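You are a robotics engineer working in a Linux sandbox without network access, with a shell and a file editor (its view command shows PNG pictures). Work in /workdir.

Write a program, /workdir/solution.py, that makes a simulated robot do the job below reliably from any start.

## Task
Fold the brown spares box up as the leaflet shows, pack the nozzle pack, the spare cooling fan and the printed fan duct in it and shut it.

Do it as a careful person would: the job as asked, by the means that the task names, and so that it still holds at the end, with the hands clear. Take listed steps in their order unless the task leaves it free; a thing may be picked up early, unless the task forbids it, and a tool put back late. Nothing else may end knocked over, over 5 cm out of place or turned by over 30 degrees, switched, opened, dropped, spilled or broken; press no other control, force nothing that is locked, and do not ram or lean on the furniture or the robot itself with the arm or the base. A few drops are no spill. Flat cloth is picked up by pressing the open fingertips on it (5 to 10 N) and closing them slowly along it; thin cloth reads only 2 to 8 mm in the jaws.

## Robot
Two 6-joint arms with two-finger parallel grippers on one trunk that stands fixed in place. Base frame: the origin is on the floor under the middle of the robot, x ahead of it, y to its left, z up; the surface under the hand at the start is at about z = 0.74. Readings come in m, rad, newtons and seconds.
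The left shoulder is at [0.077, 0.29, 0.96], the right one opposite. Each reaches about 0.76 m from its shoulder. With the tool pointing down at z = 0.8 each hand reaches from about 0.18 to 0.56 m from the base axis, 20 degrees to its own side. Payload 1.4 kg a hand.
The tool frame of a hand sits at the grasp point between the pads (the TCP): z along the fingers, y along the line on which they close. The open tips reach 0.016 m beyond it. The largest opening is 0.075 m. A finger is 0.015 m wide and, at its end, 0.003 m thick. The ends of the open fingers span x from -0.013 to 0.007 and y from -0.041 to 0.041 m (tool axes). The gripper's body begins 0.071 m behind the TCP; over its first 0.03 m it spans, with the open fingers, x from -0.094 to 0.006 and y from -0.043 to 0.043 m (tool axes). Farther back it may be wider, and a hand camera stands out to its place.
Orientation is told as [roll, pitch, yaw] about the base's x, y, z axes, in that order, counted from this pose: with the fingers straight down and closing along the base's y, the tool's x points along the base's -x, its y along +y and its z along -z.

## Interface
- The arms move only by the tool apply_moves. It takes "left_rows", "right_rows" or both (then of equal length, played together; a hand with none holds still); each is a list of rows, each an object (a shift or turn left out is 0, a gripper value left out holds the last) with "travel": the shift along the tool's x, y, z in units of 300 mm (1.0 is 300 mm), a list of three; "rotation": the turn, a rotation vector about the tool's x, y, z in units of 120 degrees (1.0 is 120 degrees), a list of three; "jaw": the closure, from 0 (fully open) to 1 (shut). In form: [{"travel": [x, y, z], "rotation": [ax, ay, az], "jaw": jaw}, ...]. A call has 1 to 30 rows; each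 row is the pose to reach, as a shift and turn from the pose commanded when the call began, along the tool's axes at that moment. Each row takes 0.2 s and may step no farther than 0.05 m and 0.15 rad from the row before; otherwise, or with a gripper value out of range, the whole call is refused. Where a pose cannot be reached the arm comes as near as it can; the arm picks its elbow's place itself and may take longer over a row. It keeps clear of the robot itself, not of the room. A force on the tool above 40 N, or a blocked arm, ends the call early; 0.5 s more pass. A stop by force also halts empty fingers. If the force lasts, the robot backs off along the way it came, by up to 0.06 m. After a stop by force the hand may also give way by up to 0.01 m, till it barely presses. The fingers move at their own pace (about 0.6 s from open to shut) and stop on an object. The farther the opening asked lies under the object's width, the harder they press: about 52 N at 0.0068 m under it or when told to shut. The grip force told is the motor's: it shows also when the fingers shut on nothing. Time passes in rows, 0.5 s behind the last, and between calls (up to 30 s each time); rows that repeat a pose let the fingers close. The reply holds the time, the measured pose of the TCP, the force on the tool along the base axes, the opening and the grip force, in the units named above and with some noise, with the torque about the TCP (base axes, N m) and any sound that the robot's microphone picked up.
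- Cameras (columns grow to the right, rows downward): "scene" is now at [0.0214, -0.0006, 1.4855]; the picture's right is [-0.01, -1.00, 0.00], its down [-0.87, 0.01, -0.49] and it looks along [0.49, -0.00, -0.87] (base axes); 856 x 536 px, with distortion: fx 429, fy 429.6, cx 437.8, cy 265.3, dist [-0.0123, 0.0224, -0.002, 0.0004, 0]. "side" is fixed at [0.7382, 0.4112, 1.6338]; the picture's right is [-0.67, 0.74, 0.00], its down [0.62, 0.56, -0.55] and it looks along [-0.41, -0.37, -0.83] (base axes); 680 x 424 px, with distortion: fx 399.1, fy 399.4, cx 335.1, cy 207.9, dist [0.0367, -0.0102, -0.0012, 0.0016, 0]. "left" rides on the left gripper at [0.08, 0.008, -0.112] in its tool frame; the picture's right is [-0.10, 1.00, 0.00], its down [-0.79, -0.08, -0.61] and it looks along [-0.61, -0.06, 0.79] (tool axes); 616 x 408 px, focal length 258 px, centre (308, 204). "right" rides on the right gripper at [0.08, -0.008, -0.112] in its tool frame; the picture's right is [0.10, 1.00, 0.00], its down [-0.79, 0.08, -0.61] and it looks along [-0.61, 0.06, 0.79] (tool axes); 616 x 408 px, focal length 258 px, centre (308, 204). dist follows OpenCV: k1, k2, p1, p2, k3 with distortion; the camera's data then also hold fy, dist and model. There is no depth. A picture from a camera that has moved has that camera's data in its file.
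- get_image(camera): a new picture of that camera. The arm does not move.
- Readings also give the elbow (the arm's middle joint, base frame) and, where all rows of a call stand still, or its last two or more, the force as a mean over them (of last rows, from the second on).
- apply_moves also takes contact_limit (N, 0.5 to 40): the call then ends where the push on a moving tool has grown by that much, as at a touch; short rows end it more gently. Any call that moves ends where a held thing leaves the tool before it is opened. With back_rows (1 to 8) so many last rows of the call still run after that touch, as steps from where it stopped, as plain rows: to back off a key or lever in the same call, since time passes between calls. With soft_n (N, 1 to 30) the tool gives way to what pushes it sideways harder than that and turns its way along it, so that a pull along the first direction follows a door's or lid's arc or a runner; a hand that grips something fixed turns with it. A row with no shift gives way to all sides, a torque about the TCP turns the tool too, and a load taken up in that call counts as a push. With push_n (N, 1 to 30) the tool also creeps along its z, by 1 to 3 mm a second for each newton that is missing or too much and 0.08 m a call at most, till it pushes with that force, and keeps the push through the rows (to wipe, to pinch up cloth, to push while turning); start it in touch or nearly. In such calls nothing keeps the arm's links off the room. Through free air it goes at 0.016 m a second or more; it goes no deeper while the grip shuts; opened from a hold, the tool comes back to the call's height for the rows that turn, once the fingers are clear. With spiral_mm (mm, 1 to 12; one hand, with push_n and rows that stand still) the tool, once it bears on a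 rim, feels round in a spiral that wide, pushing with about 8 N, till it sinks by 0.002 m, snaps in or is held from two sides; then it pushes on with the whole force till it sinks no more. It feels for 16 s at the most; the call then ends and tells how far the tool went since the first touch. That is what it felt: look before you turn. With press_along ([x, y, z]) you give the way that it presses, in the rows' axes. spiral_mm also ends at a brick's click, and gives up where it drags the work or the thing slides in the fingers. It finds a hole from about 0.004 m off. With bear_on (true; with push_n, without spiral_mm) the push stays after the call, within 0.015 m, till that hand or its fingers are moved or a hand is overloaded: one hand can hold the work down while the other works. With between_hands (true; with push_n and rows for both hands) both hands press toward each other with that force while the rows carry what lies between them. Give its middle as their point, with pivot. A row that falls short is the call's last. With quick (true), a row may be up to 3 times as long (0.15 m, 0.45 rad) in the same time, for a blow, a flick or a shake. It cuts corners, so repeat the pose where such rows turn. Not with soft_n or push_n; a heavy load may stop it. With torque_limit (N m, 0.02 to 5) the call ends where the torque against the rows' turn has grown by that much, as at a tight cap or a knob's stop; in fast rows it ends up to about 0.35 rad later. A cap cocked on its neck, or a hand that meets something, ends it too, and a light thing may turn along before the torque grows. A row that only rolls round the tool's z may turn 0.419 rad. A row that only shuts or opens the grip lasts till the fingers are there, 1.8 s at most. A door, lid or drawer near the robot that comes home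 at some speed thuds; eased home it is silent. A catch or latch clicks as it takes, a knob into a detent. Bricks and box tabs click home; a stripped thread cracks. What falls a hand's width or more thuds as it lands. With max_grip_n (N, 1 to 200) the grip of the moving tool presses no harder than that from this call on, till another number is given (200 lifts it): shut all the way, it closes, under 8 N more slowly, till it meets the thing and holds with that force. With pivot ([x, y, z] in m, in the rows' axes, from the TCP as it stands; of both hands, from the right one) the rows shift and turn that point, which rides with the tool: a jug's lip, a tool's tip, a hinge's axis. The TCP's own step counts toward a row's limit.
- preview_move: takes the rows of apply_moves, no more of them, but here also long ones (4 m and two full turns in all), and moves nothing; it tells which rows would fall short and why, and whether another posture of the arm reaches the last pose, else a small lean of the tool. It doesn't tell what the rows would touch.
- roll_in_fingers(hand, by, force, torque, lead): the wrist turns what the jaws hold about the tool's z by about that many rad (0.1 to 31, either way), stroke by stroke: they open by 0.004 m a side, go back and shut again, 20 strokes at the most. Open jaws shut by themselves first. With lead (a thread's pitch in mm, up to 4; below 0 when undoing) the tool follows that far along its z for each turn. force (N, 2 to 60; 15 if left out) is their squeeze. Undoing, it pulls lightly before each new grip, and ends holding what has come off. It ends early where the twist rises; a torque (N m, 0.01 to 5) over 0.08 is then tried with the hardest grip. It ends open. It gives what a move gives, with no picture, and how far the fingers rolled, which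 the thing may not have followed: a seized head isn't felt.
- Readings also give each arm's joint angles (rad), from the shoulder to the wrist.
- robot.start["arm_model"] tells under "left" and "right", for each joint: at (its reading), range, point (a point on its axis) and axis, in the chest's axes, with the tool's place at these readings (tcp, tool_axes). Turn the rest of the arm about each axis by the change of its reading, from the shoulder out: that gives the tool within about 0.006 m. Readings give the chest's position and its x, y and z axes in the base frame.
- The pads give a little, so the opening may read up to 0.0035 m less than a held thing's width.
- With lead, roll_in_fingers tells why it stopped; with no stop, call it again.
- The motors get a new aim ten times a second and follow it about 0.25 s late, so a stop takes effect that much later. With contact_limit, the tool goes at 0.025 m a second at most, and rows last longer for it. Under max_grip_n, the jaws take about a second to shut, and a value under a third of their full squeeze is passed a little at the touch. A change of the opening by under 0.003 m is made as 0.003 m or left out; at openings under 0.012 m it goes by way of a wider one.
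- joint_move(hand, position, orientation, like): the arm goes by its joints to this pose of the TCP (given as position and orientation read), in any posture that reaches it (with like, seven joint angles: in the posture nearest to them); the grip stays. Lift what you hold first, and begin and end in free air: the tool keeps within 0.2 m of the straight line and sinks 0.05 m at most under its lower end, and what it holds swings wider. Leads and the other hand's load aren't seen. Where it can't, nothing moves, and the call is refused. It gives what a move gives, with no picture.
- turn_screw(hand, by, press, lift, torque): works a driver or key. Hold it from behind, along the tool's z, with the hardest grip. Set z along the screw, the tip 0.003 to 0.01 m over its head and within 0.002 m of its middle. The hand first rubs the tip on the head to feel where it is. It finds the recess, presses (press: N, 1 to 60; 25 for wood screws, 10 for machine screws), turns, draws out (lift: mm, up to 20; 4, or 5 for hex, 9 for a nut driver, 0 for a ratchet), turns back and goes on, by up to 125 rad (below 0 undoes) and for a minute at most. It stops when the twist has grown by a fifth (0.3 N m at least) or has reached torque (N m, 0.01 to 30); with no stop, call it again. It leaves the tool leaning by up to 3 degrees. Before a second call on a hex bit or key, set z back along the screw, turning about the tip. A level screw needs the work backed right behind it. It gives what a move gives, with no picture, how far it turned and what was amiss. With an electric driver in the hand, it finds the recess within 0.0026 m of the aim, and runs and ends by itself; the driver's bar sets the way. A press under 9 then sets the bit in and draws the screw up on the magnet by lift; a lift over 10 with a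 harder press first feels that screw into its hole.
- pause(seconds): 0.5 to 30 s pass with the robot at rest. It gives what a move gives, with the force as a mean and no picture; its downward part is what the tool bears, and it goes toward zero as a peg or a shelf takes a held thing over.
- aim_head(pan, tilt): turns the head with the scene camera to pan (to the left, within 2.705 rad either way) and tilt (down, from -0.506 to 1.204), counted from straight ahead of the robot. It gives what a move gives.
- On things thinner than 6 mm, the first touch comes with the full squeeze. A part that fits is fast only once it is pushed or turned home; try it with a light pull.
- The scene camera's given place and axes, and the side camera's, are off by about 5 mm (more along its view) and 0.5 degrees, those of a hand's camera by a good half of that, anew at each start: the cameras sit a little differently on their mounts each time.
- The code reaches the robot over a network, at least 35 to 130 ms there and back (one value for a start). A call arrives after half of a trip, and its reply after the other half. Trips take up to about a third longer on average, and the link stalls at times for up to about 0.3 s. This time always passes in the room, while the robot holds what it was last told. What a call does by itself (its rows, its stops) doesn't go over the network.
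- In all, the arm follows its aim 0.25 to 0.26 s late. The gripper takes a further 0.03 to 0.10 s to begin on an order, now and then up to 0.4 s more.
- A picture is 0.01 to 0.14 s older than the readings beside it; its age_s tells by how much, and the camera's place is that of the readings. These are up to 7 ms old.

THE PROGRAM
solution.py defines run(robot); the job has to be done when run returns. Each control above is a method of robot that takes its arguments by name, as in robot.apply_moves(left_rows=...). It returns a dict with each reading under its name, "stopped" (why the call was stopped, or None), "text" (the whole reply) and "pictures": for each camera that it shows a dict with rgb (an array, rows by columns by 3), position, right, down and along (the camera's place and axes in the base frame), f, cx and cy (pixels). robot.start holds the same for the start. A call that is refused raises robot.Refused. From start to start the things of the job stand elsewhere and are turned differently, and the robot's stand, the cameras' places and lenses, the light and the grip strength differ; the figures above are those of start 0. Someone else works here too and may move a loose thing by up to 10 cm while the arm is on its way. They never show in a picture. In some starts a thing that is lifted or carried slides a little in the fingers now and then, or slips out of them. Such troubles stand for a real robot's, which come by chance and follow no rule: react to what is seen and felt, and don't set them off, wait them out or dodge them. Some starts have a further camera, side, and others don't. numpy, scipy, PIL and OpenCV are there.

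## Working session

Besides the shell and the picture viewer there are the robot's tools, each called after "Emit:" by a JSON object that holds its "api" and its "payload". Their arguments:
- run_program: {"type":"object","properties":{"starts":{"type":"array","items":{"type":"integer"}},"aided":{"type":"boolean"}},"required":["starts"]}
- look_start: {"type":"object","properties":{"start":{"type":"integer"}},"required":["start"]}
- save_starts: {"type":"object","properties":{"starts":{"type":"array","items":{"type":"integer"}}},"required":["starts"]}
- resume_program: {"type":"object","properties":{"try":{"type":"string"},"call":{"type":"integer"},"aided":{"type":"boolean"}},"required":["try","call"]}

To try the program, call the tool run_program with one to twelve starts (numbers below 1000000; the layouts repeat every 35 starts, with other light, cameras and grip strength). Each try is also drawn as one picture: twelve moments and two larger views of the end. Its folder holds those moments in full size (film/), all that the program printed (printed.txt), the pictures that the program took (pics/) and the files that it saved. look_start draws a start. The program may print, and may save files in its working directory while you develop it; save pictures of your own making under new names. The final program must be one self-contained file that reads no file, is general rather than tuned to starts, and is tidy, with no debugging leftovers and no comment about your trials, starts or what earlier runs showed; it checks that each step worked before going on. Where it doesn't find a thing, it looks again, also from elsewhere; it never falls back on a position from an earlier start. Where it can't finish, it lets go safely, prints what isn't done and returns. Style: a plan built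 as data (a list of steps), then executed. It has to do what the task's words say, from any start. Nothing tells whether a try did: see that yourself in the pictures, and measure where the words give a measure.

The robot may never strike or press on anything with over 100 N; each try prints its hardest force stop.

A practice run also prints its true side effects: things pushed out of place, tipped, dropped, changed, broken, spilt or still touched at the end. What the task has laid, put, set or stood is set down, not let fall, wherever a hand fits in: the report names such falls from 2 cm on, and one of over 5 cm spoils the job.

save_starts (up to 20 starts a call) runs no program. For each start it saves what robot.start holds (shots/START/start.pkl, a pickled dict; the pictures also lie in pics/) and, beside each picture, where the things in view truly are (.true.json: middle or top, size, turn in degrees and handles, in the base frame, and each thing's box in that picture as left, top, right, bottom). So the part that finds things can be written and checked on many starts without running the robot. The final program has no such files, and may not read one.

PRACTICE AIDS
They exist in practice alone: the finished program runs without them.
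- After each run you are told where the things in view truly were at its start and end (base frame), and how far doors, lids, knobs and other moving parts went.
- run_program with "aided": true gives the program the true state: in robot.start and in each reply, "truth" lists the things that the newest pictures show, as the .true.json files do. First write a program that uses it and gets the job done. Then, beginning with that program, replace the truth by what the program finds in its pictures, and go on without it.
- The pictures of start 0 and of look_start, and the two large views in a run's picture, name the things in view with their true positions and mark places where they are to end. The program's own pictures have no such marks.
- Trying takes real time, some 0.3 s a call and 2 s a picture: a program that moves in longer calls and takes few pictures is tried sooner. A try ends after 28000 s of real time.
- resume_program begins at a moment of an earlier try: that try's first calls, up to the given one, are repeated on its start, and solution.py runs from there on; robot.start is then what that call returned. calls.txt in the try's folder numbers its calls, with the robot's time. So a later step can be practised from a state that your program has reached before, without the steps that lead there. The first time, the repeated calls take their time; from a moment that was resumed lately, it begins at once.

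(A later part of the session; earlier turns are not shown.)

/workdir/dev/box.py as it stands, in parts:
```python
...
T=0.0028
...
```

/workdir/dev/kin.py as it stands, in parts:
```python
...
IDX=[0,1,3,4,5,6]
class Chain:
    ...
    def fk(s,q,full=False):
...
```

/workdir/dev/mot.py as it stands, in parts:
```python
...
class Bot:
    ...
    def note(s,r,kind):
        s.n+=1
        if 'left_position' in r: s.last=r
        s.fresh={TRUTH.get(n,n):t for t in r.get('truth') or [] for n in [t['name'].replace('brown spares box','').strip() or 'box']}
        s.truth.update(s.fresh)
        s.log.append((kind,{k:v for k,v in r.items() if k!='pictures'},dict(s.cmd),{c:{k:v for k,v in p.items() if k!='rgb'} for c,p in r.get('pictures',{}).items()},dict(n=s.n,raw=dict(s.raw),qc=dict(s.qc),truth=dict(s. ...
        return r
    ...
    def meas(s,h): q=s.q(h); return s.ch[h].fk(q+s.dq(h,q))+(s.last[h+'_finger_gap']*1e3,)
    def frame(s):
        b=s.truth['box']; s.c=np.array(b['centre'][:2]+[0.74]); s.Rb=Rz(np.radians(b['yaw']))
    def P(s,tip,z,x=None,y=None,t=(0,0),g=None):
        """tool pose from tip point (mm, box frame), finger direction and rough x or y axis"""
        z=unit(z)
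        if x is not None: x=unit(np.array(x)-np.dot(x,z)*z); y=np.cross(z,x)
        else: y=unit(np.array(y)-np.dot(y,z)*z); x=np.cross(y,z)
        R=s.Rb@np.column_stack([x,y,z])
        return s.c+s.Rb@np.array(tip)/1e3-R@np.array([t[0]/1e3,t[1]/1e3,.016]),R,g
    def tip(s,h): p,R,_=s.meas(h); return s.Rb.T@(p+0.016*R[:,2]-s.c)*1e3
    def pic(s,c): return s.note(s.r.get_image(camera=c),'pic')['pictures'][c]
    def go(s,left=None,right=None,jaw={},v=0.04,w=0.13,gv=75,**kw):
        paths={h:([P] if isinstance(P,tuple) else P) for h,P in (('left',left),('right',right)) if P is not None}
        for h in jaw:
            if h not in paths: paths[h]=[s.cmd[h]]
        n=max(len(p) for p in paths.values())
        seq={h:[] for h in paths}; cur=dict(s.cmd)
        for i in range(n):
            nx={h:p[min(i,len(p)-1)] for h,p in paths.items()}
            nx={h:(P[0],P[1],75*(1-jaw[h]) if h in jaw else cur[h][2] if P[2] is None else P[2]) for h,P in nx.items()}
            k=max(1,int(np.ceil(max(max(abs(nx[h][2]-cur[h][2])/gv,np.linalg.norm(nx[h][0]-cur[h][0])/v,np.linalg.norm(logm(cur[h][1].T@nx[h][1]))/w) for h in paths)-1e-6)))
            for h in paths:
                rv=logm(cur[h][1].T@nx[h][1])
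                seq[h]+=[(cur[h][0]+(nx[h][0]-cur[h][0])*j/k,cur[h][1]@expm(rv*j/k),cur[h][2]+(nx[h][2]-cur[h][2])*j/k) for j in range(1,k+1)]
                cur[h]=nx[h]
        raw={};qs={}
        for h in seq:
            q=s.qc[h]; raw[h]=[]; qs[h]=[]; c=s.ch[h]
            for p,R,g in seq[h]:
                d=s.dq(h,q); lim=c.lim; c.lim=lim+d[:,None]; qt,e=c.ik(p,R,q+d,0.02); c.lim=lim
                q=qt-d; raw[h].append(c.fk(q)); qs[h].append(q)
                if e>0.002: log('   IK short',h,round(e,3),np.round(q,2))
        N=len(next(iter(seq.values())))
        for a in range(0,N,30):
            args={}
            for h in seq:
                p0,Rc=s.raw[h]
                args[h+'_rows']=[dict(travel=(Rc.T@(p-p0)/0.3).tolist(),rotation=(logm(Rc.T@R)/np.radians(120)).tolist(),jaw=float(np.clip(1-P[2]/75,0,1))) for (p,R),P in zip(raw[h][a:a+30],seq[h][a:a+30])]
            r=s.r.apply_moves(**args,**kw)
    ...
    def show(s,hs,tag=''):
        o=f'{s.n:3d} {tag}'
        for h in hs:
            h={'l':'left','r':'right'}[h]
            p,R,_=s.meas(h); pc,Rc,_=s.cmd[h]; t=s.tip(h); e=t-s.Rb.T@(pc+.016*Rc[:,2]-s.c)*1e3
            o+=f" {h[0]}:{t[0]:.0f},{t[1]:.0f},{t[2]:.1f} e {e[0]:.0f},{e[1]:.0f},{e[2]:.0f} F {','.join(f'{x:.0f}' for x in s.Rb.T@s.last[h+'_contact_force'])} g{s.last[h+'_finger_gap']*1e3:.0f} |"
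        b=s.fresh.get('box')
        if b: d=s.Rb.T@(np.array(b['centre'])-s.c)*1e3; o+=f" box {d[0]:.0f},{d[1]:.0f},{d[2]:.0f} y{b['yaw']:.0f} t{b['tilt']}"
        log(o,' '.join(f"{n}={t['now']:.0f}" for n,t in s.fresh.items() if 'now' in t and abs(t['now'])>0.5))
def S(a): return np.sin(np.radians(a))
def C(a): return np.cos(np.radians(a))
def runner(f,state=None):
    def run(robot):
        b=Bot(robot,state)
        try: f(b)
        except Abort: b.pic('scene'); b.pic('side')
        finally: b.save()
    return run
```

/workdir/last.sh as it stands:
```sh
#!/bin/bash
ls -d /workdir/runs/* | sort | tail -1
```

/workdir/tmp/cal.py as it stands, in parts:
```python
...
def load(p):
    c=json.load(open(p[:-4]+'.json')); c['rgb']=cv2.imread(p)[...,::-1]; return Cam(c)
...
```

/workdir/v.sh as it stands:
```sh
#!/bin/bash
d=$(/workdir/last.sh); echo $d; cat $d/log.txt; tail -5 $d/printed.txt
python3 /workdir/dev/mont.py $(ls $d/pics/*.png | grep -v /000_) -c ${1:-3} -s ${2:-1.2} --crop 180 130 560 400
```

View /workdir/tmp/a.png

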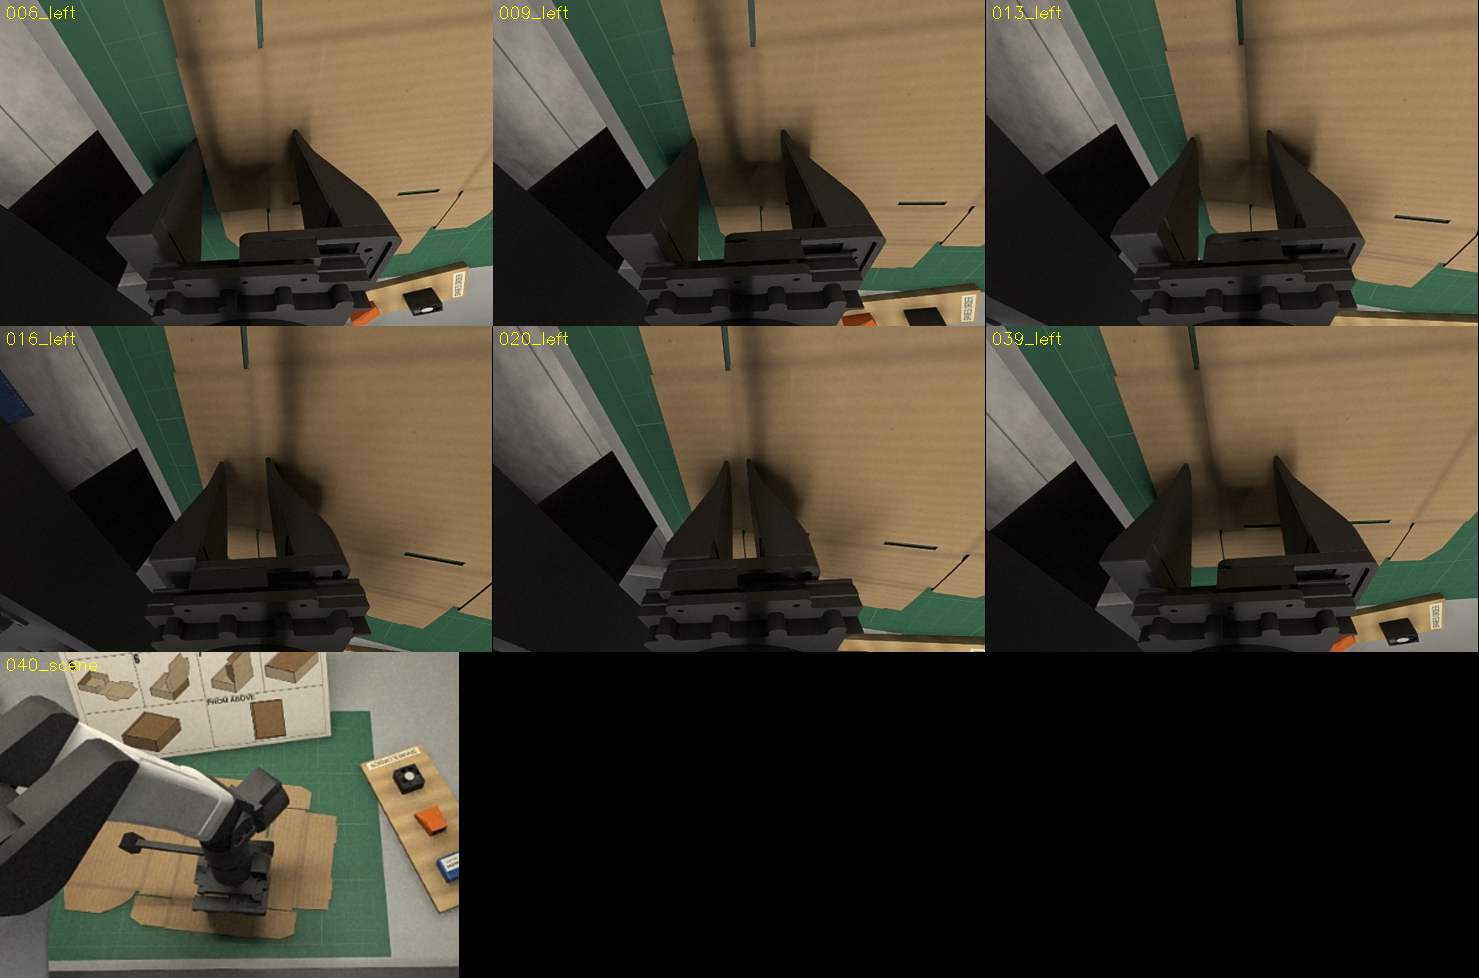

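```bash
cd /workdir; cat > solution.py <<'EOF'
import sys; sys.path.insert(0,'/workdir/dev')
from mot import *
def f(b):
    b.frame(); P=b.P
    xl=(0,1,0)
    def Q(x,z,lean,g,s=1): return P((x,0,z),(-s*S(lean),0,-C(lean)),xl,t=(-3,s*g/2),g=g)
    b.go(left=Q(-67,100,-2,75),right=P((0,-250,250),(0,0,-1),(-1,0,0)))
    b.go(left=Q(-67,15,-2,75)); b.show('l')
    b.go(left=Q(-67,-18,-2,75),v=.005); b.show('l')
    b.go(left=Q(-72,-18,-2,60),gv=3); b.show('l')
    for x,le,g in ((-73,0,57),(-75,2,54),(-76,4,51),(-78,7,48),(-80,10,45),(-82,14,40),(-84,18,30),(-85,15,20),(-85,10,12),(-85,0,3)):
        b.go(left=Q(x,-18,le,g),gv=3); b.show('l')
        if g in(45,30): b.pic('left')
    b.go(left=Q(-85,8,0,3)); b.go(left=Q(-55,8,0,60),gv=10); b.show('l','rel')
    b.go(left=Q(-55,100,0,60)); b.pic('left')
    # two-handed on the inner wall; left pins
    zl=(0,-S(0),-C(0))
    b.go(left=P((0,0,100),zl,(-1,1,0),g=0)); b.go(left=P((0,0,10),zl,(-1,1,0)))
    for p in ((0,0,-10),(0,0,-25),(0,0,-40),(15,0,-40),(-15,0,-40),(0,15,-40),(0,-15,-40),(0,0,-35)): b.go(left=P(p,zl,(-1,1,0)),v=.01); b.show('l')
    zr=(0,S(40),-C(40)); xr=(-1,0,0)
    b.go(right=P((0,-190,100),zr,xr,g=0)); b.go(right=P((0,-190,10),zr,xr)); b.show('r')
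    for p in ((0,-190,-2),(0,-180,-2),(0,-170,-2),(0,-160,-2),(0,-150,-2),(0,-150,3),(0,-150,8),(0,-150,15),(0,-140,20)): b.go(right=P(p,zr,xr),v=.005); b.show('r')
    b.pic('right')
    b.go(right=P((0,-190,20),zr,xr)); b.show('r','rel')
    b.pic('right');b.pic('scene'); b.show('l')
run=runner(f)
EOF
```

```text
(no output)
```

Emit:
{"api": "run_program", "payload": {"starts": [0], "aided": true}}

```text
start 0: the program ran to its end; ended at 50 s after 45 calls; force stops 0; side effects: spares box is still touched; picture: runs/008_start0/film.png
truly, at the start (base frame, m): brown spares box middle [0.389, 0.134, 0.741], turned -5.0 degrees; nozzle pack middle [0.34, -0.228, 0.758], turned 111.0 degrees; brown spares box inside top [0.389, 0.136, 0.743], turned -5.0 degrees; spare cooling fan middle [0.499, -0.167, 0.759], turned 111.0 degrees; printed fan duct middle [0.42, -0.198, 0.759], turned 111.0 degrees; spares order board middle [0.424, -0.196, 0.744], turned 111.0 degrees; brown spares box left side middle [0.278, 0.144, 0.741], turned to -0.0 degrees (shut 90.0, open 0.0); brown spares box left front ear middle [0.27, 0.049, 0.741], turned to -0.0 degrees (shut 90.0, open 0.0); brown spares box left back ear middle [0.286, 0.237, 0.741], turned to 0.0 degrees (shut 90.0, open 0.0); brown spares box front wall middle [0.381, 0.041, 0.741], turned to -0.0 degrees (shut 90.0, open 0.0); brown spares box back wall middle [0.397, 0.228, 0.741], turned to -0.0 degrees (shut 90.0, open 0.0); brown spares box inner wall middle [0.376, -0.014, 0.741], turned to 0.0 degrees (shut 90.0, open 0.0); brown spares box wall top middle [0.379, 0.013, 0.741], turned to -0.0 degrees (shut 90.0, open 0.0); brown spares box left lid wing middle [0.305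, 0.327, 0.741], turned to 0.0 degrees (shut 90.0, open 0.0); brown spares box right side middle [0.5, 0.125, 0.741], turned to -0.0 degrees (shut 90.0, open 0.0); brown spares box lid middle [0.404, 0.316, 0.741], turned to -0.0 degrees (shut 90.0, open 0.0)
truly, at the end (base frame, m): brown spares box middle [0.392, 0.134, 0.741], turned -5.0 degrees; nozzle pack middle [0.34, -0.228, 0.758], turned 111.0 degrees; brown spares box inside top [0.392, 0.135, 0.743], turned -5.0 degrees; spare cooling fan middle [0.499, -0.167, 0.759], turned 111.0 degrees; printed fan duct middle [0.42, -0.198, 0.759], turned 111.0 degrees; brown spares box inner wall middle [0.379, -0.015, 0.742], turned to -0.0 degrees (shut 90.0, open 0.0); brown spares box wall top middle [0.382, 0.012, 0.742], turned to -0.0 degrees (shut 90.0, open 0.0); brown spares box back wall middle [0.4, 0.227, 0.741], turned to 0.0 degrees (shut 90.0, open 0.0); brown spares box front wall middle [0.384, 0.04, 0.742], turned to 0.0 degrees (shut 90.0, open 0.0); brown spares box left side middle [0.281, 0.143, 0.741], turned to 0.0 degrees (shut 90.0, open 0.0); brown spares box right side middle [0.503, 0.124, 0.742], turned to 0.0 degrees (shut 90.0, open 0.0); brown spares box left back ear middle [0.289, 0.236, 0.742], turned to 0.0 degrees (shut 90.0, open 0.0); brown spares box right back ear middle [0.51, 0.217, 0.742], turned to 0.0 degrees (shut 90.0, open 0.0); spares order board middle [0.424, -0.196, 0.744], turned 111.0 degrees; brown spares box left front ear middle [0.273, 0.048, 0.742], turned to 0.0 degrees (shut 90.0, open 0.0); brown spares box right front ear middle [0.495, 0.03, 0.742], turned to 0.1 degrees (shut 90.0, open 0.0)
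truly, parts that move: brown spares box left side turns from 90 (shut) to 0 (open) degrees: -0 at the start, -0 to 11.2 on the way, 0 at the end; brown spares box left front ear turns from 90 (shut) to 0 (open) degrees: -0 at the start, -0 to -0 on the way, 0 at the end; brown spares box left back ear turns from 90 (shut) to 0 (open) degrees: 0 at the start, 0 to 0 on the way, 0 at the end; brown spares box front wall turns from 90 (shut) to 0 (open) degrees: -0 at the start, -0 to 0.1 on the way, 0 at the end; brown spares box back wall turns from 90 (shut) to 0 (open) degrees: -0 at the start, -0 to -0 on the way, 0 at the end; brown spares box inner wall turns from 90 (shut) to 0 (open) degrees: 0 at the start, 0 to 0 on the way, -0 at the end; brown spares box wall top turns from 90 (shut) to 0 (open) degrees: -0 at the start, -0 to -0 on the way, -0 at the end; brown spares box left lid wing turns from 90 (shut) to 0 (open) degrees: 0 at the start, 0 to 0 on the way, 0 at the end
```

```bash
cd /workdir; ./v.sh 3 0.8
```

```text
/workdir/runs/008_start0
   IK short right 0.007 [0.47 0.47 1.11 1.52 1.53 0.59]
  2  l:-102,3,15.2 e 3,-0,2 F -1,0,2 g75 | box 0,0,1 y-5 t0 
  3  l:-103,3,-0.6 e 1,0,19 F -3,-0,18 g75 | box 0,0,1 y-5 t0 
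  4  l:-103,3,-0.1 e -1,0,19 F -5,-0,19 g62 | box 1,0,1 y-5 t0 sideL=2
  5  l:-103,4,0.9 e -2,1,19 F -7,-1,18 g60 | box 1,0,1 y-5 t0 sideL=4
  6  l:-104,3,1.8 e -2,0,19 F -6,-2,17 g56 | box 3,0,1 y-5 t0 sideL=6
  7  l:-103,3,2.5 e -2,-0,19 F -5,-1,15 g52 | box 5,0,1 y-5 t0 sideL=8
  8  l:-105,3,3.5 e -3,0,19 F -6,-2,13 g50 | box 6,1,1 y-5 t0 sideL=11
  9  l:-104,3,4.4 e -2,0,19 F -3,-0,14 g45 | box 7,-0,1 y-5 t0 
 11  l:-102,3,4.5 e -0,0,18 F -1,-2,12 g38 | box 7,-0,1 y-5 t0 
 12  l:-99,4,4.3 e -0,1,18 F -2,-0,10 g30 | box 5,0,1 y-5 t0 
 14  l:-96,3,2.6 e -1,0,18 F 1,-2,12 g20 | box 4,0,1 y-5 t0 
 15  l:-93,3,1.4 e -2,0,18 F 0,-1,13 g12 | box 3,0,1 y-5 t0 
 16  l:-88,3,1.2 e -2,-0,19 F -0,-2,17 g3 | box 3,0,1 y-5 t0 
 18 rel l:-86,4,7.2 e -1,1,-1 F -1,1,1 g60 | box 3,0,2 y-5 t0 
 23  l:2,-0,0.1 e 2,-0,10 F -2,1,5 g0 | box 3,0,1 y-5 t0 
 24  l:2,-0,-0.7 e 2,-0,24 F -6,2,13 g0 | box 3,0,1 y-5 t0 
 25  l:2,-0,-1.9 e 2,-0,38 F -6,1,19 g0 | box 3,0,1 y-5 t0 
 26  l:2,0,-2.4 e -13,0,38 F -7,0,20 g0 | box 3,0,1 y-5 t0 
 27  l:0,-3,-1.5 e 15,-3,39 F 1,-1,22 g0 | box 3,0,1 y-5 t0 
 28  l:2,2,-1.9 e 2,-13,38 F -4,-2,20 g0 | box 3,0,1 y-5 t0 
 29  l:1,-4,-1.7 e 1,11,38 F -4,4,19 g0 | box 3,0,1 y-5 t0 
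 30  l:2,-1,-1.2 e 2,-1,34 F 0,-1,17 g0 | box 3,0,1 y-5 t0 
 32  r:2,-189,12.5 e 2,1,2 F -3,-0,2 g0 | box 3,0,1 y-5 t0 
 33  r:0,-189,-0.5 e 0,1,1 F -3,-0,2 g0 | box 3,0,1 y-5 t0 
 34  r:-1,-181,-0.2 e -1,-1,2 F -4,-2,2 g0 | box 3,0,1 y-5 t0 
 35  r:-1,-171,-0.1 e -1,-1,2 F -0,-0,1 g0 | box 3,0,1 y-5 t0 
 36  r:-1,-161,0.4 e -1,-1,2 F -1,-0,1 g0 | box 3,0,1 y-5 t0 
 37  r:-1,-151,0.5 e -1,-1,2 F -2,-3,0 g0 | box 3,0,1 y-5 t0 
 38  r:-2,-151,0.5 e -2,-1,-2 F 1,0,-1 g0 | box 3,0,1 y-5 t0 
 39  r:-1,-151,5.9 e -1,-1,-2 F 0,1,-2 g0 | box 3,0,1 y-5 t0 
 40  r:-1,-151,12.6 e -1,-1,-2 F 0,-0,-4 g0 | box 3,0,1 y-5 t0 
 41  r:-1,-142,17.6 e -1,-2,-2 F 5,1,-4 g0 | box 3,0,1 y-5 t0 
 43 rel r:1,-189,18.3 e 1,1,-2 F 2,1,-1 g0 | box 3,0,1 y-5 t0 
 45  l:2,-1,-1.2 e 2,-1,34 F -1,-1,17 g0 | box 3,0,1 y-5 t0 
```

View /workdir/tmp/a.png

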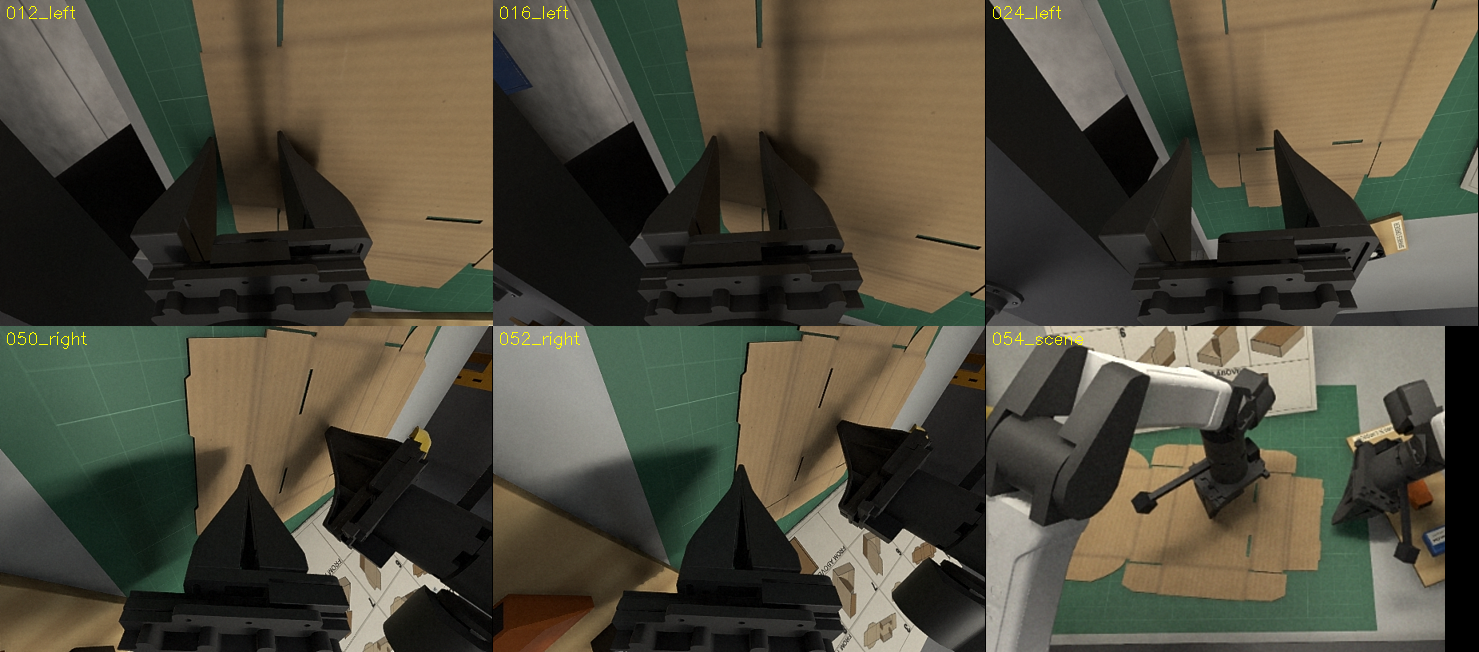

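```bash
cd /workdir; python3 - <<'EOF'
import sys,pickle; sys.path.insert(0,'dev')
from kin import *
np.set_printoptions(suppress=True,linewidth=200)
am=pickle.load(open('shots/0/start.pkl','rb'))['arm_model']
for l in pickle.load(open('runs/008_start0/log.pkl','rb'))[:31]:
    if l[0]!='go' or l[4]['n'] not in (2,3,5,22,23,24,25,26,27,28,29): continue
    h='left'
    c=Chain(am[h]); q=np.array(l[1][h+'_joint angles'])[IDX]; J=c.fk(q,True)[2]
    print(l[4]['n'],np.round((q-l[4]['qc'][h])*1e3).astype(int), np.round(J.T@np.r_[l[1][h+'_contact_force'],l[1][h+'_ft_torque']],2))
EOF
```

```text
2 [-4 -5 -1 -3  2  4] [-0.   -0.4  -0.04  0.23  0.05  0.07]
3 [  3 -64  -9  68  10  11] [ 0.58 -3.98 -1.32  0.93  0.26  0.05]
5 [ 15 -55 -16  84  22  23] [ 1.09 -3.86 -0.7   1.16  0.1   0.29]
22 [ 2 -7 -3  3  3  1] [-0.01 -0.6  -0.36  0.04  0.08 -0.02]
23 [  0 -22  -7  25   3   1] [-0.26 -1.45 -0.1   0.63  0.12  0.05]
24 [  0 -56 -14  66   3   1] [ 0.22 -3.28  0.4   2.06  0.06  0.13]
25 [  0 -88 -19 107   3   1] [ 0.42 -5.49 -0.79  2.14  0.08  0.1 ]
26 [ 11 -79 -16 148  -1  11] [ 0.86 -5.65 -0.79  2.34 -0.14  0.23]
27 [ -3 -86 -39  85  15  -5] [ 0.21 -7.81 -4.27  0.33  0.26 -0.08]
28 [ 16 -86 -31 104 -25  21] [ 1.27 -6.4  -2.13  1.53 -0.35  0.27]
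29 [-10 -80 -23 130  36  -8] [-0.69 -5.57 -1.11  1.95  0.53 -0.02]
```

```bash
cd /workdir; python3 - <<'EOF'
s=open('dev/mot.py').read()
s=s.replace("t=(0,0),g=None):","t=(0,0),g=None,F=(0,0,0)):")
s=s.replace(".016]),R,g\n",".016]),R,g,np.r_[s.Rb@F,np.cross(R@np.array([t[0]/1e3,t[1]/1e3,.016]),s.Rb@F)]\n")
s=s.replace("*1e3,)","*1e3,np.zeros(6))").replace("p,R,_=s.meas(h)","p,R,*_=s.meas(h)").replace("pc,Rc,_=s.cmd[h]","pc,Rc,*_=s.cmd[h]")
s=s.replace("else P[2]) for h,P","else P[2],P[3]) for h,P")
s=s.replace("max(abs(nx[h][2]-cur[h][2])/gv,","max(abs(nx[h][2]-cur[h][2])/gv,np.linalg.norm((nx[h][3]-cur[h][3])[:3])/4,")
s=s.replace("(nx[h][2]-cur[h][2])*j/k) for","(nx[h][2]-cur[h][2])*j/k,cur[h][3]+(nx[h][3]-cur[h][3])*j/k) for")
s=s.replace("for p,R,g in seq[h]:","for p,R,g,W in seq[h]:")
s=s.replace("q=qt-d; raw[h]","q=qt-d+c.fk(qt,True)[2].T@W/KP; raw[h]").replace("COMPL=","KP=np.array([80,80,80,10,10,10.])\nCOMPL=")
open('dev/mot.py','w').write(s)
EOF
cat > solution.py <<'EOF'
import sys; sys.path.insert(0,'/workdir/dev')
from mot import *
def f(b):
    b.frame(); P=b.P
    xl=(0,1,0); le=20
    def Q(x,z,F=(0,0,0),g=75,le=le): return P((x,20,z),(S(le),0,-C(le)),xl,t=(-3,-g/2),g=g,F=F)
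    zr=(0,S(35),-C(35)); xr=(0,-1,0)
    b.go(left=Q(-143,120),right=P((65,-55,150),zr,xr,g=0))
    b.go(left=Q(-143,15),right=P((65,-55,15),zr,xr)); b.show('lr')
    b.go(left=Q(-143,0,(0,0,-3)),right=P((65,-55,2,),zr,xr,F=(0,0,-15)),v=.005); b.show('lr')
    b.go(left=Q(-136,0,(4,0,-2)),v=.005); b.show('l')
    b.go(left=Q(-136,0,(8,0,-1)),v=.005); b.show('l'); b.pic('left')
    def arc(a,N=8,T=1.5,r=49): return Q(-86.5-r*C(a),1.5+r*S(a),(N*C(a)+T*S(a),0,-N*S(a)+T*C(a)))
    for a in (5,10,15,20,30,40,50): b.go(left=arc(a),v=.005); b.show('l',a)
    b.pic('left')
    b.go(left=Q(-145,35),v=.01); b.show('l','rel')
    b.pic('left');b.pic('scene'); b.show('lr')
run=runner(f)
EOF
```

```text
(no output)
```

Emit:
{"api": "run_program", "payload": {"starts": [0], "aided": true}}

```text
start 0: the program ran to its end; ended at 17 s after 17 calls; force stops 0; side effects: spares box front is still touched; picture: runs/009_start0/film.png
truly, at the start (base frame, m): brown spares box middle [0.389, 0.134, 0.741], turned -5.0 degrees; nozzle pack middle [0.34, -0.228, 0.758], turned 111.0 degrees; brown spares box inside top [0.389, 0.136, 0.743], turned -5.0 degrees; spare cooling fan middle [0.499, -0.167, 0.759], turned 111.0 degrees; printed fan duct middle [0.42, -0.198, 0.759], turned 111.0 degrees; spares order board middle [0.424, -0.196, 0.744], turned 111.0 degrees; brown spares box left side middle [0.278, 0.144, 0.741], turned to -0.0 degrees (shut 90.0, open 0.0); brown spares box left front ear middle [0.27, 0.049, 0.741], turned to -0.0 degrees (shut 90.0, open 0.0); brown spares box left back ear middle [0.286, 0.237, 0.741], turned to 0.0 degrees (shut 90.0, open 0.0); brown spares box front wall middle [0.381, 0.041, 0.741], turned to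 -0.0 degrees (shut 90.0, open 0.0); brown spares box back wall middle [0.397, 0.228, 0.741], turned to -0.0 degrees (shut 90.0, open 0.0); brown spares box inner wall middle [0.376, -0.014, 0.741], turned to 0.0 degrees (shut 90.0, open 0.0); brown spares box wall top middle [0.379, 0.013, 0.741], turned to -0.0 degrees (shut 90.0, open 0.0); brown spares box left lid wing middle [0.305, 0.327, 0.741], turned to 0.0 degrees (shut 90.0, open 0.0); brown spares box right side middle [0.5, 0.125, 0.741], turned to -0.0 degrees (shut 90.0, open 0.0); brown spares box lid middle [0.404, 0.316, 0.741], turned to -0.0 degrees (shut 90.0, open 0.0)
truly, at the end (base frame, m): brown spares box middle [0.393, 0.136, 0.742], turned -7.0 degrees; nozzle pack middle [0.34, -0.228, 0.758], turned 111.0 degrees; brown spares box inside top [0.393, 0.137, 0.743], turned -7.0 degrees; spare cooling fan middle [0.499, -0.167, 0.759], turned 111.0 degrees; printed fan duct middle [0.42, -0.198, 0.759], turned 111.0 degrees; brown spares box right front ear middle [0.492, 0.028, 0.742], turned to 0.0 degrees (shut 90.0, open 0.0); brown spares box front wall middle [0.382, 0.042, 0.741], turned to 0.0 degrees (shut 90.0, open 0.0); brown spares box left side middle [0.282, 0.148, 0.742], turned to -0.0 degrees (shut 90.0, open 0.0); brown spares box wall top middle [0.379, 0.015, 0.741], turned to 0.0 degrees (shut 90.0, open 0.0); brown spares box left back ear middle [0.293, 0.241, 0.742], turned to 0.0 degrees (shut 90.0, open 0.0); brown spares box inner wall middle [0.376, -0.013, 0.742], turned to 0.0 degrees (shut 90.0, open 0.0); brown spares box right side middle [0.503, 0.123, 0.742], turned to 0.0 degrees (shut 90.0, open 0.0); brown spares box left front ear middle [0.272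, 0.054, 0.742], turned to 0.0 degrees (shut 90.0, open 0.0); brown spares box back wall middle [0.404, 0.229, 0.742], turned to -0.0 degrees (shut 90.0, open 0.0); brown spares box left lid wing middle [0.314, 0.331, 0.742], turned to 0.0 degrees (shut 90.0, open 0.0); brown spares box right back ear middle [0.514, 0.215, 0.742], turned to 0.0 degrees (shut 90.0, open 0.0)
truly, parts that move: brown spares box left side turns from 90 (shut) to 0 (open) degrees: -0 at the start, -0 to -0 on the way, -0 at the end; brown spares box left front ear turns from 90 (shut) to 0 (open) degrees: -0 at the start, -0 to -0 on the way, 0 at the end; brown spares box left back ear turns from 90 (shut) to 0 (open) degrees: 0 at the start, 0 to 0 on the way, 0 at the end; brown spares box front wall turns from 90 (shut) to 0 (open) degrees: -0 at the start, -0 to -0 on the way, 0 at the end; brown spares box back wall turns from 90 (shut) to 0 (open) degrees: -0 at the start, -0.1 to -0 on the way, -0 at the end; brown spares box inner wall turns from 90 (shut) to 0 (open) degrees: 0 at the start, 0 to 0 on the way, 0 at the end; brown spares box wall top turns from 90 (shut) to 0 (open) degrees: -0 at the start, -0 to -0 on the way, 0 at the end; brown spares box left lid wing turns from 90 (shut) to 0 (open) degrees: 0 at the start, 0 to 0 on the way, 0 at the end
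```

```bash
cd /workdir; ./v.sh 2 0.9
```

```text
/workdir/runs/009_start0
  2  l:-108,22,29.7 e 0,-1,2 F -1,0,2 g75 | r:65,-55,17.5 e 0,0,3 F -1,-1,2 g0 | box 0,0,1 y-5 t0 
  3  l:-111,23,14.3 e -3,0,1 F -2,1,9 g75 | r:58,-67,-3.3 e -7,-12,-5 F -4,-4,16 g0 | box 0,0,2 y-5 t0 
  4  l:-98,22,17.2 e 3,-1,4 F -8,3,11 g75 | box 2,1,1 y-6 t0 
  5  l:-58,3,36.0 e 43,-20,23 F -3,3,3 g75 | box 4,1,2 y-7 t0 
  7 5 l:-48,2,45.8 e 52,-21,27 F 1,-0,-1 g75 | box 4,1,2 y-7 t0 
  8 10 l:-49,3,49.2 e 50,-20,26 F -0,-0,-2 g75 | box 4,1,2 y-7 t0 
  9 15 l:-49,3,51.8 e 49,-20,25 F -0,-0,-2 g75 | box 4,1,2 y-7 t0 
 10 20 l:-49,5,55.5 e 48,-18,24 F 0,-0,-1 g75 | box 4,1,2 y-7 t0 
 11 30 l:-50,7,58.3 e 44,-16,19 F -0,0,-2 g75 | box 4,1,2 y-7 t0 
 12 40 l:-52,9,61.3 e 37,-14,16 F -0,0,-1 g75 | box 4,2,2 y-7 t0 
 13 50 l:-53,11,61.7 e 30,-12,10 F -2,1,-2 g75 | box 4,2,2 y-7 t0 
 15 rel l:-108,23,48.3 e 1,0,1 F -0,4,1 g75 | box 4,2,2 y-7 t0 
 17  l:-108,23,48.3 e 1,0,1 F -0,4,1 g75 | r:58,-66,-4.0 e -7,-11,-6 F -0,-2,15 g0 | box 4,2,2 y-7 t0 
```

View /workdir/tmp/a.png

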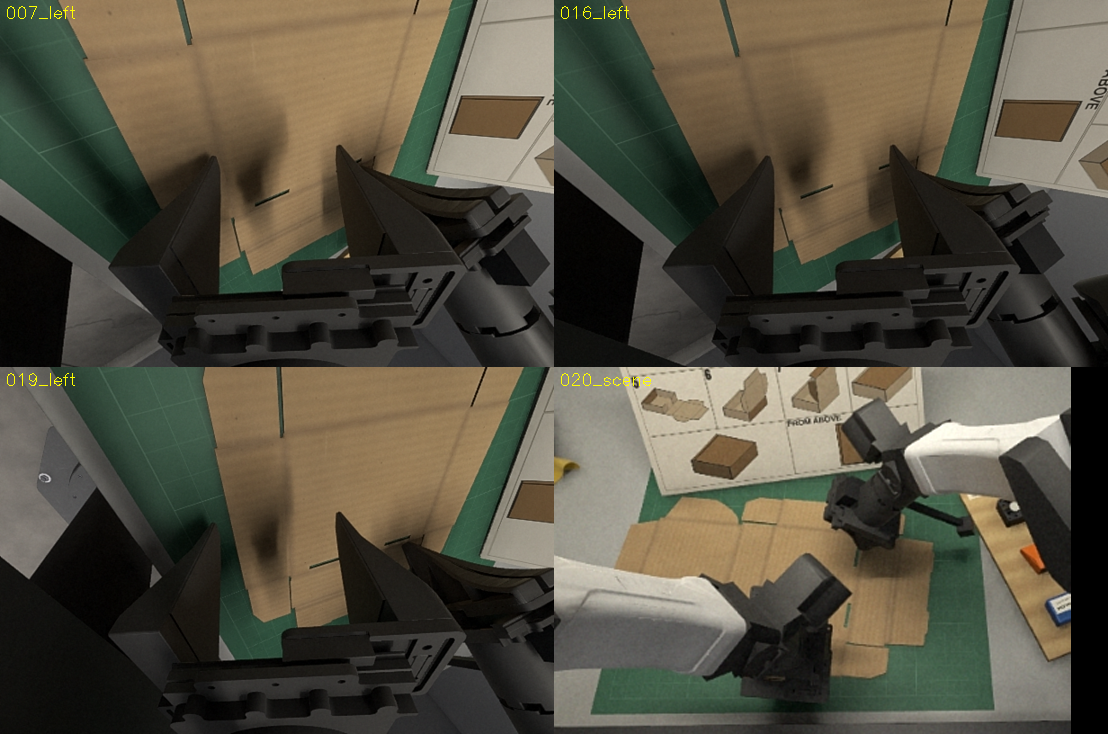

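```bash
cd /workdir
cat > solution.py <<'EOF'
import sys; sys.path.insert(0,'/workdir/dev')
from mot import *
def f(b):
    b.frame(); P=b.P
    xl=(0,1,0)
    def Q(x,z,lean,g,s=1,y=0): return P((x,y,z),(-s*S(lean),0,-C(lean)),xl,t=(-3,s*g/2),g=g)
    b.go(left=Q(-66,100,-2,75),right=P((0,-250,250),(0,S(20),-C(20)),(-1,0,0)))
    b.go(left=Q(-66,15,-2,75)); b.show('l')
    b.go(left=Q(-66,-18,-2,75),v=.005); b.show('l')
    def arc(a):
        d=17-a/10; ex=49*C(a); ez=49*S(a)-2; g=np.hypot(d+ex,ez)
        return Q(-86.5+d,-18,np.degrees(np.arctan2(ez,d+ex)),g)
    b.go(left=arc(0),gv=3); b.show('l')
    for a in (10,20,30,40,50,60):
        b.go(left=[arc(a-5),arc(a)],gv=3,w=.05); b.show('l',a)
    b.pic('left')
    b.go(left=Q(-75,20,30,75),gv=10,v=.01); b.show('l','rel')
    b.go(left=Q(-75,80,0,75)); b.show('l'); b.note(b.r.pause(seconds=5),'p'); b.show('l'); b.pic('left')
run=runner(f)
EOF
```

```text
(no output)
```

Emit:
{"api": "run_program", "payload": {"starts": [0], "aided": true}}

```text
start 0: the program ran to its end; ended at 26 s after 15 calls; force stops 0; side effects: none; picture: runs/010_start0/film.png
truly, at the start (base frame, m): brown spares box middle [0.389, 0.134, 0.741], turned -5.0 degrees; nozzle pack middle [0.34, -0.228, 0.758], turned 111.0 degrees; brown spares box inside top [0.389, 0.136, 0.743], turned -5.0 degrees; spare cooling fan middle [0.499, -0.167, 0.759], turned 111.0 degrees; printed fan duct middle [0.42, -0.198, 0.759], turned 111.0 degrees; spares order board middle [0.424, -0.196, 0.744], turned 111.0 degrees; brown spares box left side middle [0.278, 0.144, 0.741], turned to -0.0 degrees (shut 90.0, open 0.0); brown spares box left front ear middle [0.27, 0.049, 0.741], turned to -0.0 degrees (shut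 90.0, open 0.0); brown spares box left back ear middle [0.286, 0.237, 0.741], turned to 0.0 degrees (shut 90.0, open 0.0); brown spares box front wall middle [0.381, 0.041, 0.741], turned to -0.0 degrees (shut 90.0, open 0.0); brown spares box back wall middle [0.397, 0.228, 0.741], turned to -0.0 degrees (shut 90.0, open 0.0); brown spares box inner wall middle [0.376, -0.014, 0.741], turned to 0.0 degrees (shut 90.0, open 0.0); brown spares box wall top middle [0.379, 0.013, 0.741], turned to -0.0 degrees (shut 90.0, open 0.0); brown spares box left lid wing middle [0.305, 0.327, 0.741], turned to 0.0 degrees (shut 90.0, open 0.0); brown spares box right side middle [0.5, 0.125, 0.741], turned to -0.0 degrees (shut 90.0, open 0.0); brown spares box lid middle [0.404, 0.316, 0.741], turned to -0.0 degrees (shut 90.0, open 0.0)
truly, at the end (base frame, m): brown spares box middle [0.386, 0.137, 0.742], turned -5.0 degrees; nozzle pack middle [0.34, -0.228, 0.758], turned 111.0 degrees; brown spares box inside top [0.386, 0.139, 0.743], turned -5.0 degrees; spare cooling fan middle [0.499, -0.167, 0.759], turned 111.0 degrees; printed fan duct middle [0.42, -0.198, 0.759], turned 111.0 degrees; brown spares box left side middle [0.275, 0.148, 0.743], turned to 4.3 degrees (shut 90.0, open 0.0); brown spares box left back ear middle [0.284, 0.241, 0.744], turned to 0.8 degrees (shut 90.0, open 0.0); brown spares box left front ear middle [0.266, 0.053, 0.743], turned to -0.0 degrees (shut 90.0, open 0.0); brown spares box back wall middle [0.395, 0.23, 0.742], turned to 0.0 degrees (shut 90.0, open 0.0); brown spares box front wall middle [0.377, 0.044, 0.742], turned to 0.0 degrees (shut 90.0, open 0.0); brown spares box wall top middle [0.374, 0.016, 0.742], turned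 to -0.0 degrees (shut 90.0, open 0.0); brown spares box left lid wing middle [0.304, 0.331, 0.742], turned to 0.0 degrees (shut 90.0, open 0.0); brown spares box inner wall middle [0.372, -0.011, 0.742], turned to -0.0 degrees (shut 90.0, open 0.0); brown spares box lid middle [0.403, 0.319, 0.742], turned to -0.0 degrees (shut 90.0, open 0.0); brown spares box right side middle [0.496, 0.127, 0.742], turned to 0.1 degrees (shut 90.0, open 0.0); brown spares box right back ear middle [0.505, 0.219, 0.742], turned to 1.1 degrees (shut 90.0, open 0.0)
truly, parts that move: brown spares box left side turns from 90 (shut) to 0 (open) degrees: -0 at the start, -0 to 21.7 on the way, 4.3 at the end; brown spares box left front ear turns from 90 (shut) to 0 (open) degrees: -0 at the start, -0 to -0 on the way, -0 at the end; brown spares box left back ear turns from 90 (shut) to 0 (open) degrees: 0 at the start, 0 to 0.8 on the way, 0.8 at the end; brown spares box front wall turns from 90 (shut) to 0 (open) degrees: -0 at the start, -0 to 0.1 on the way, 0 at the end; brown spares box back wall turns from 90 (shut) to 0 (open) degrees: -0 at the start, -0 to -0 on the way, 0 at the end; brown spares box inner wall turns from 90 (shut) to 0 (open) degrees: 0 at the start, 0 to 0 on the way, -0 at the end; brown spares box wall top turns from 90 (shut) to 0 (open) degrees: -0 at the start, -0 to -0 on the way, -0 at the end; brown spares box left lid wing turns from 90 (shut) to 0 (open) degrees: 0 at the start, 0 to 0 on the way, 0 at the end
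```

```bash
cd /workdir; ./v.sh 2 0.9
```

```text
/workdir/runs/010_start0
  2  l:-102,3,15.3 e 2,-0,2 F -0,0,2 g75 | box 0,0,1 y-5 t0 
  3  l:-102,3,-0.5 e 2,-0,19 F -7,0,19 g75 | box 0,0,1 y-5 t0 
  4  l:-101,3,-0.1 e 1,-0,19 F -6,-0,19 g68 | box 0,0,1 y-5 t0 
  5 10 l:-101,3,3.6 e 1,0,18 F -6,-0,13 g67 | box 0,0,1 y-5 t0 sideL=10
  6 20 l:-100,3,7.6 e 2,0,18 F -6,-0,14 g65 | box 0,0,1 y-5 t0 sideL=22
  7 30 l:-100,5,10.9 e 0,2,18 F -3,0,9 g62 | box 2,0,1 y-5 t0 sideL=4
  8 40 l:-98,5,14.2 e 1,2,17 F -3,-0,8 g58 | box 1,0,1 y-5 t0 sideL=4
  9 50 l:-95,5,16.4 e 1,2,17 F 0,1,7 g55 | box 1,0,1 y-5 t0 sideL=4
   IK short left 0.003 [ 0.53  1.19  1.21  1.52  1.24 -1.29]
 10 60 l:-87,2,17.1 e 6,-1,15 F -24,9,17 g53 | box 8,-2,2 y-4 t0 sideL=4
 12 rel l:-107,3,38.4 e 0,-0,-0 F 3,-1,-0 g75 | box -3,3,2 y-5 t0 sideL=4 bearL=1 bearR=1
 13  l:-113,5,79.2 e -0,2,-1 F 1,-1,-1 g75 | box -3,3,2 y-5 t0 sideL=4 bearL=1 bearR=1
 14  l:-113,4,79.2 e -1,1,-1 F 2,-1,-1 g75 | box -3,3,2 y-5 t0 sideL=4 bearL=1 bearR=1
```

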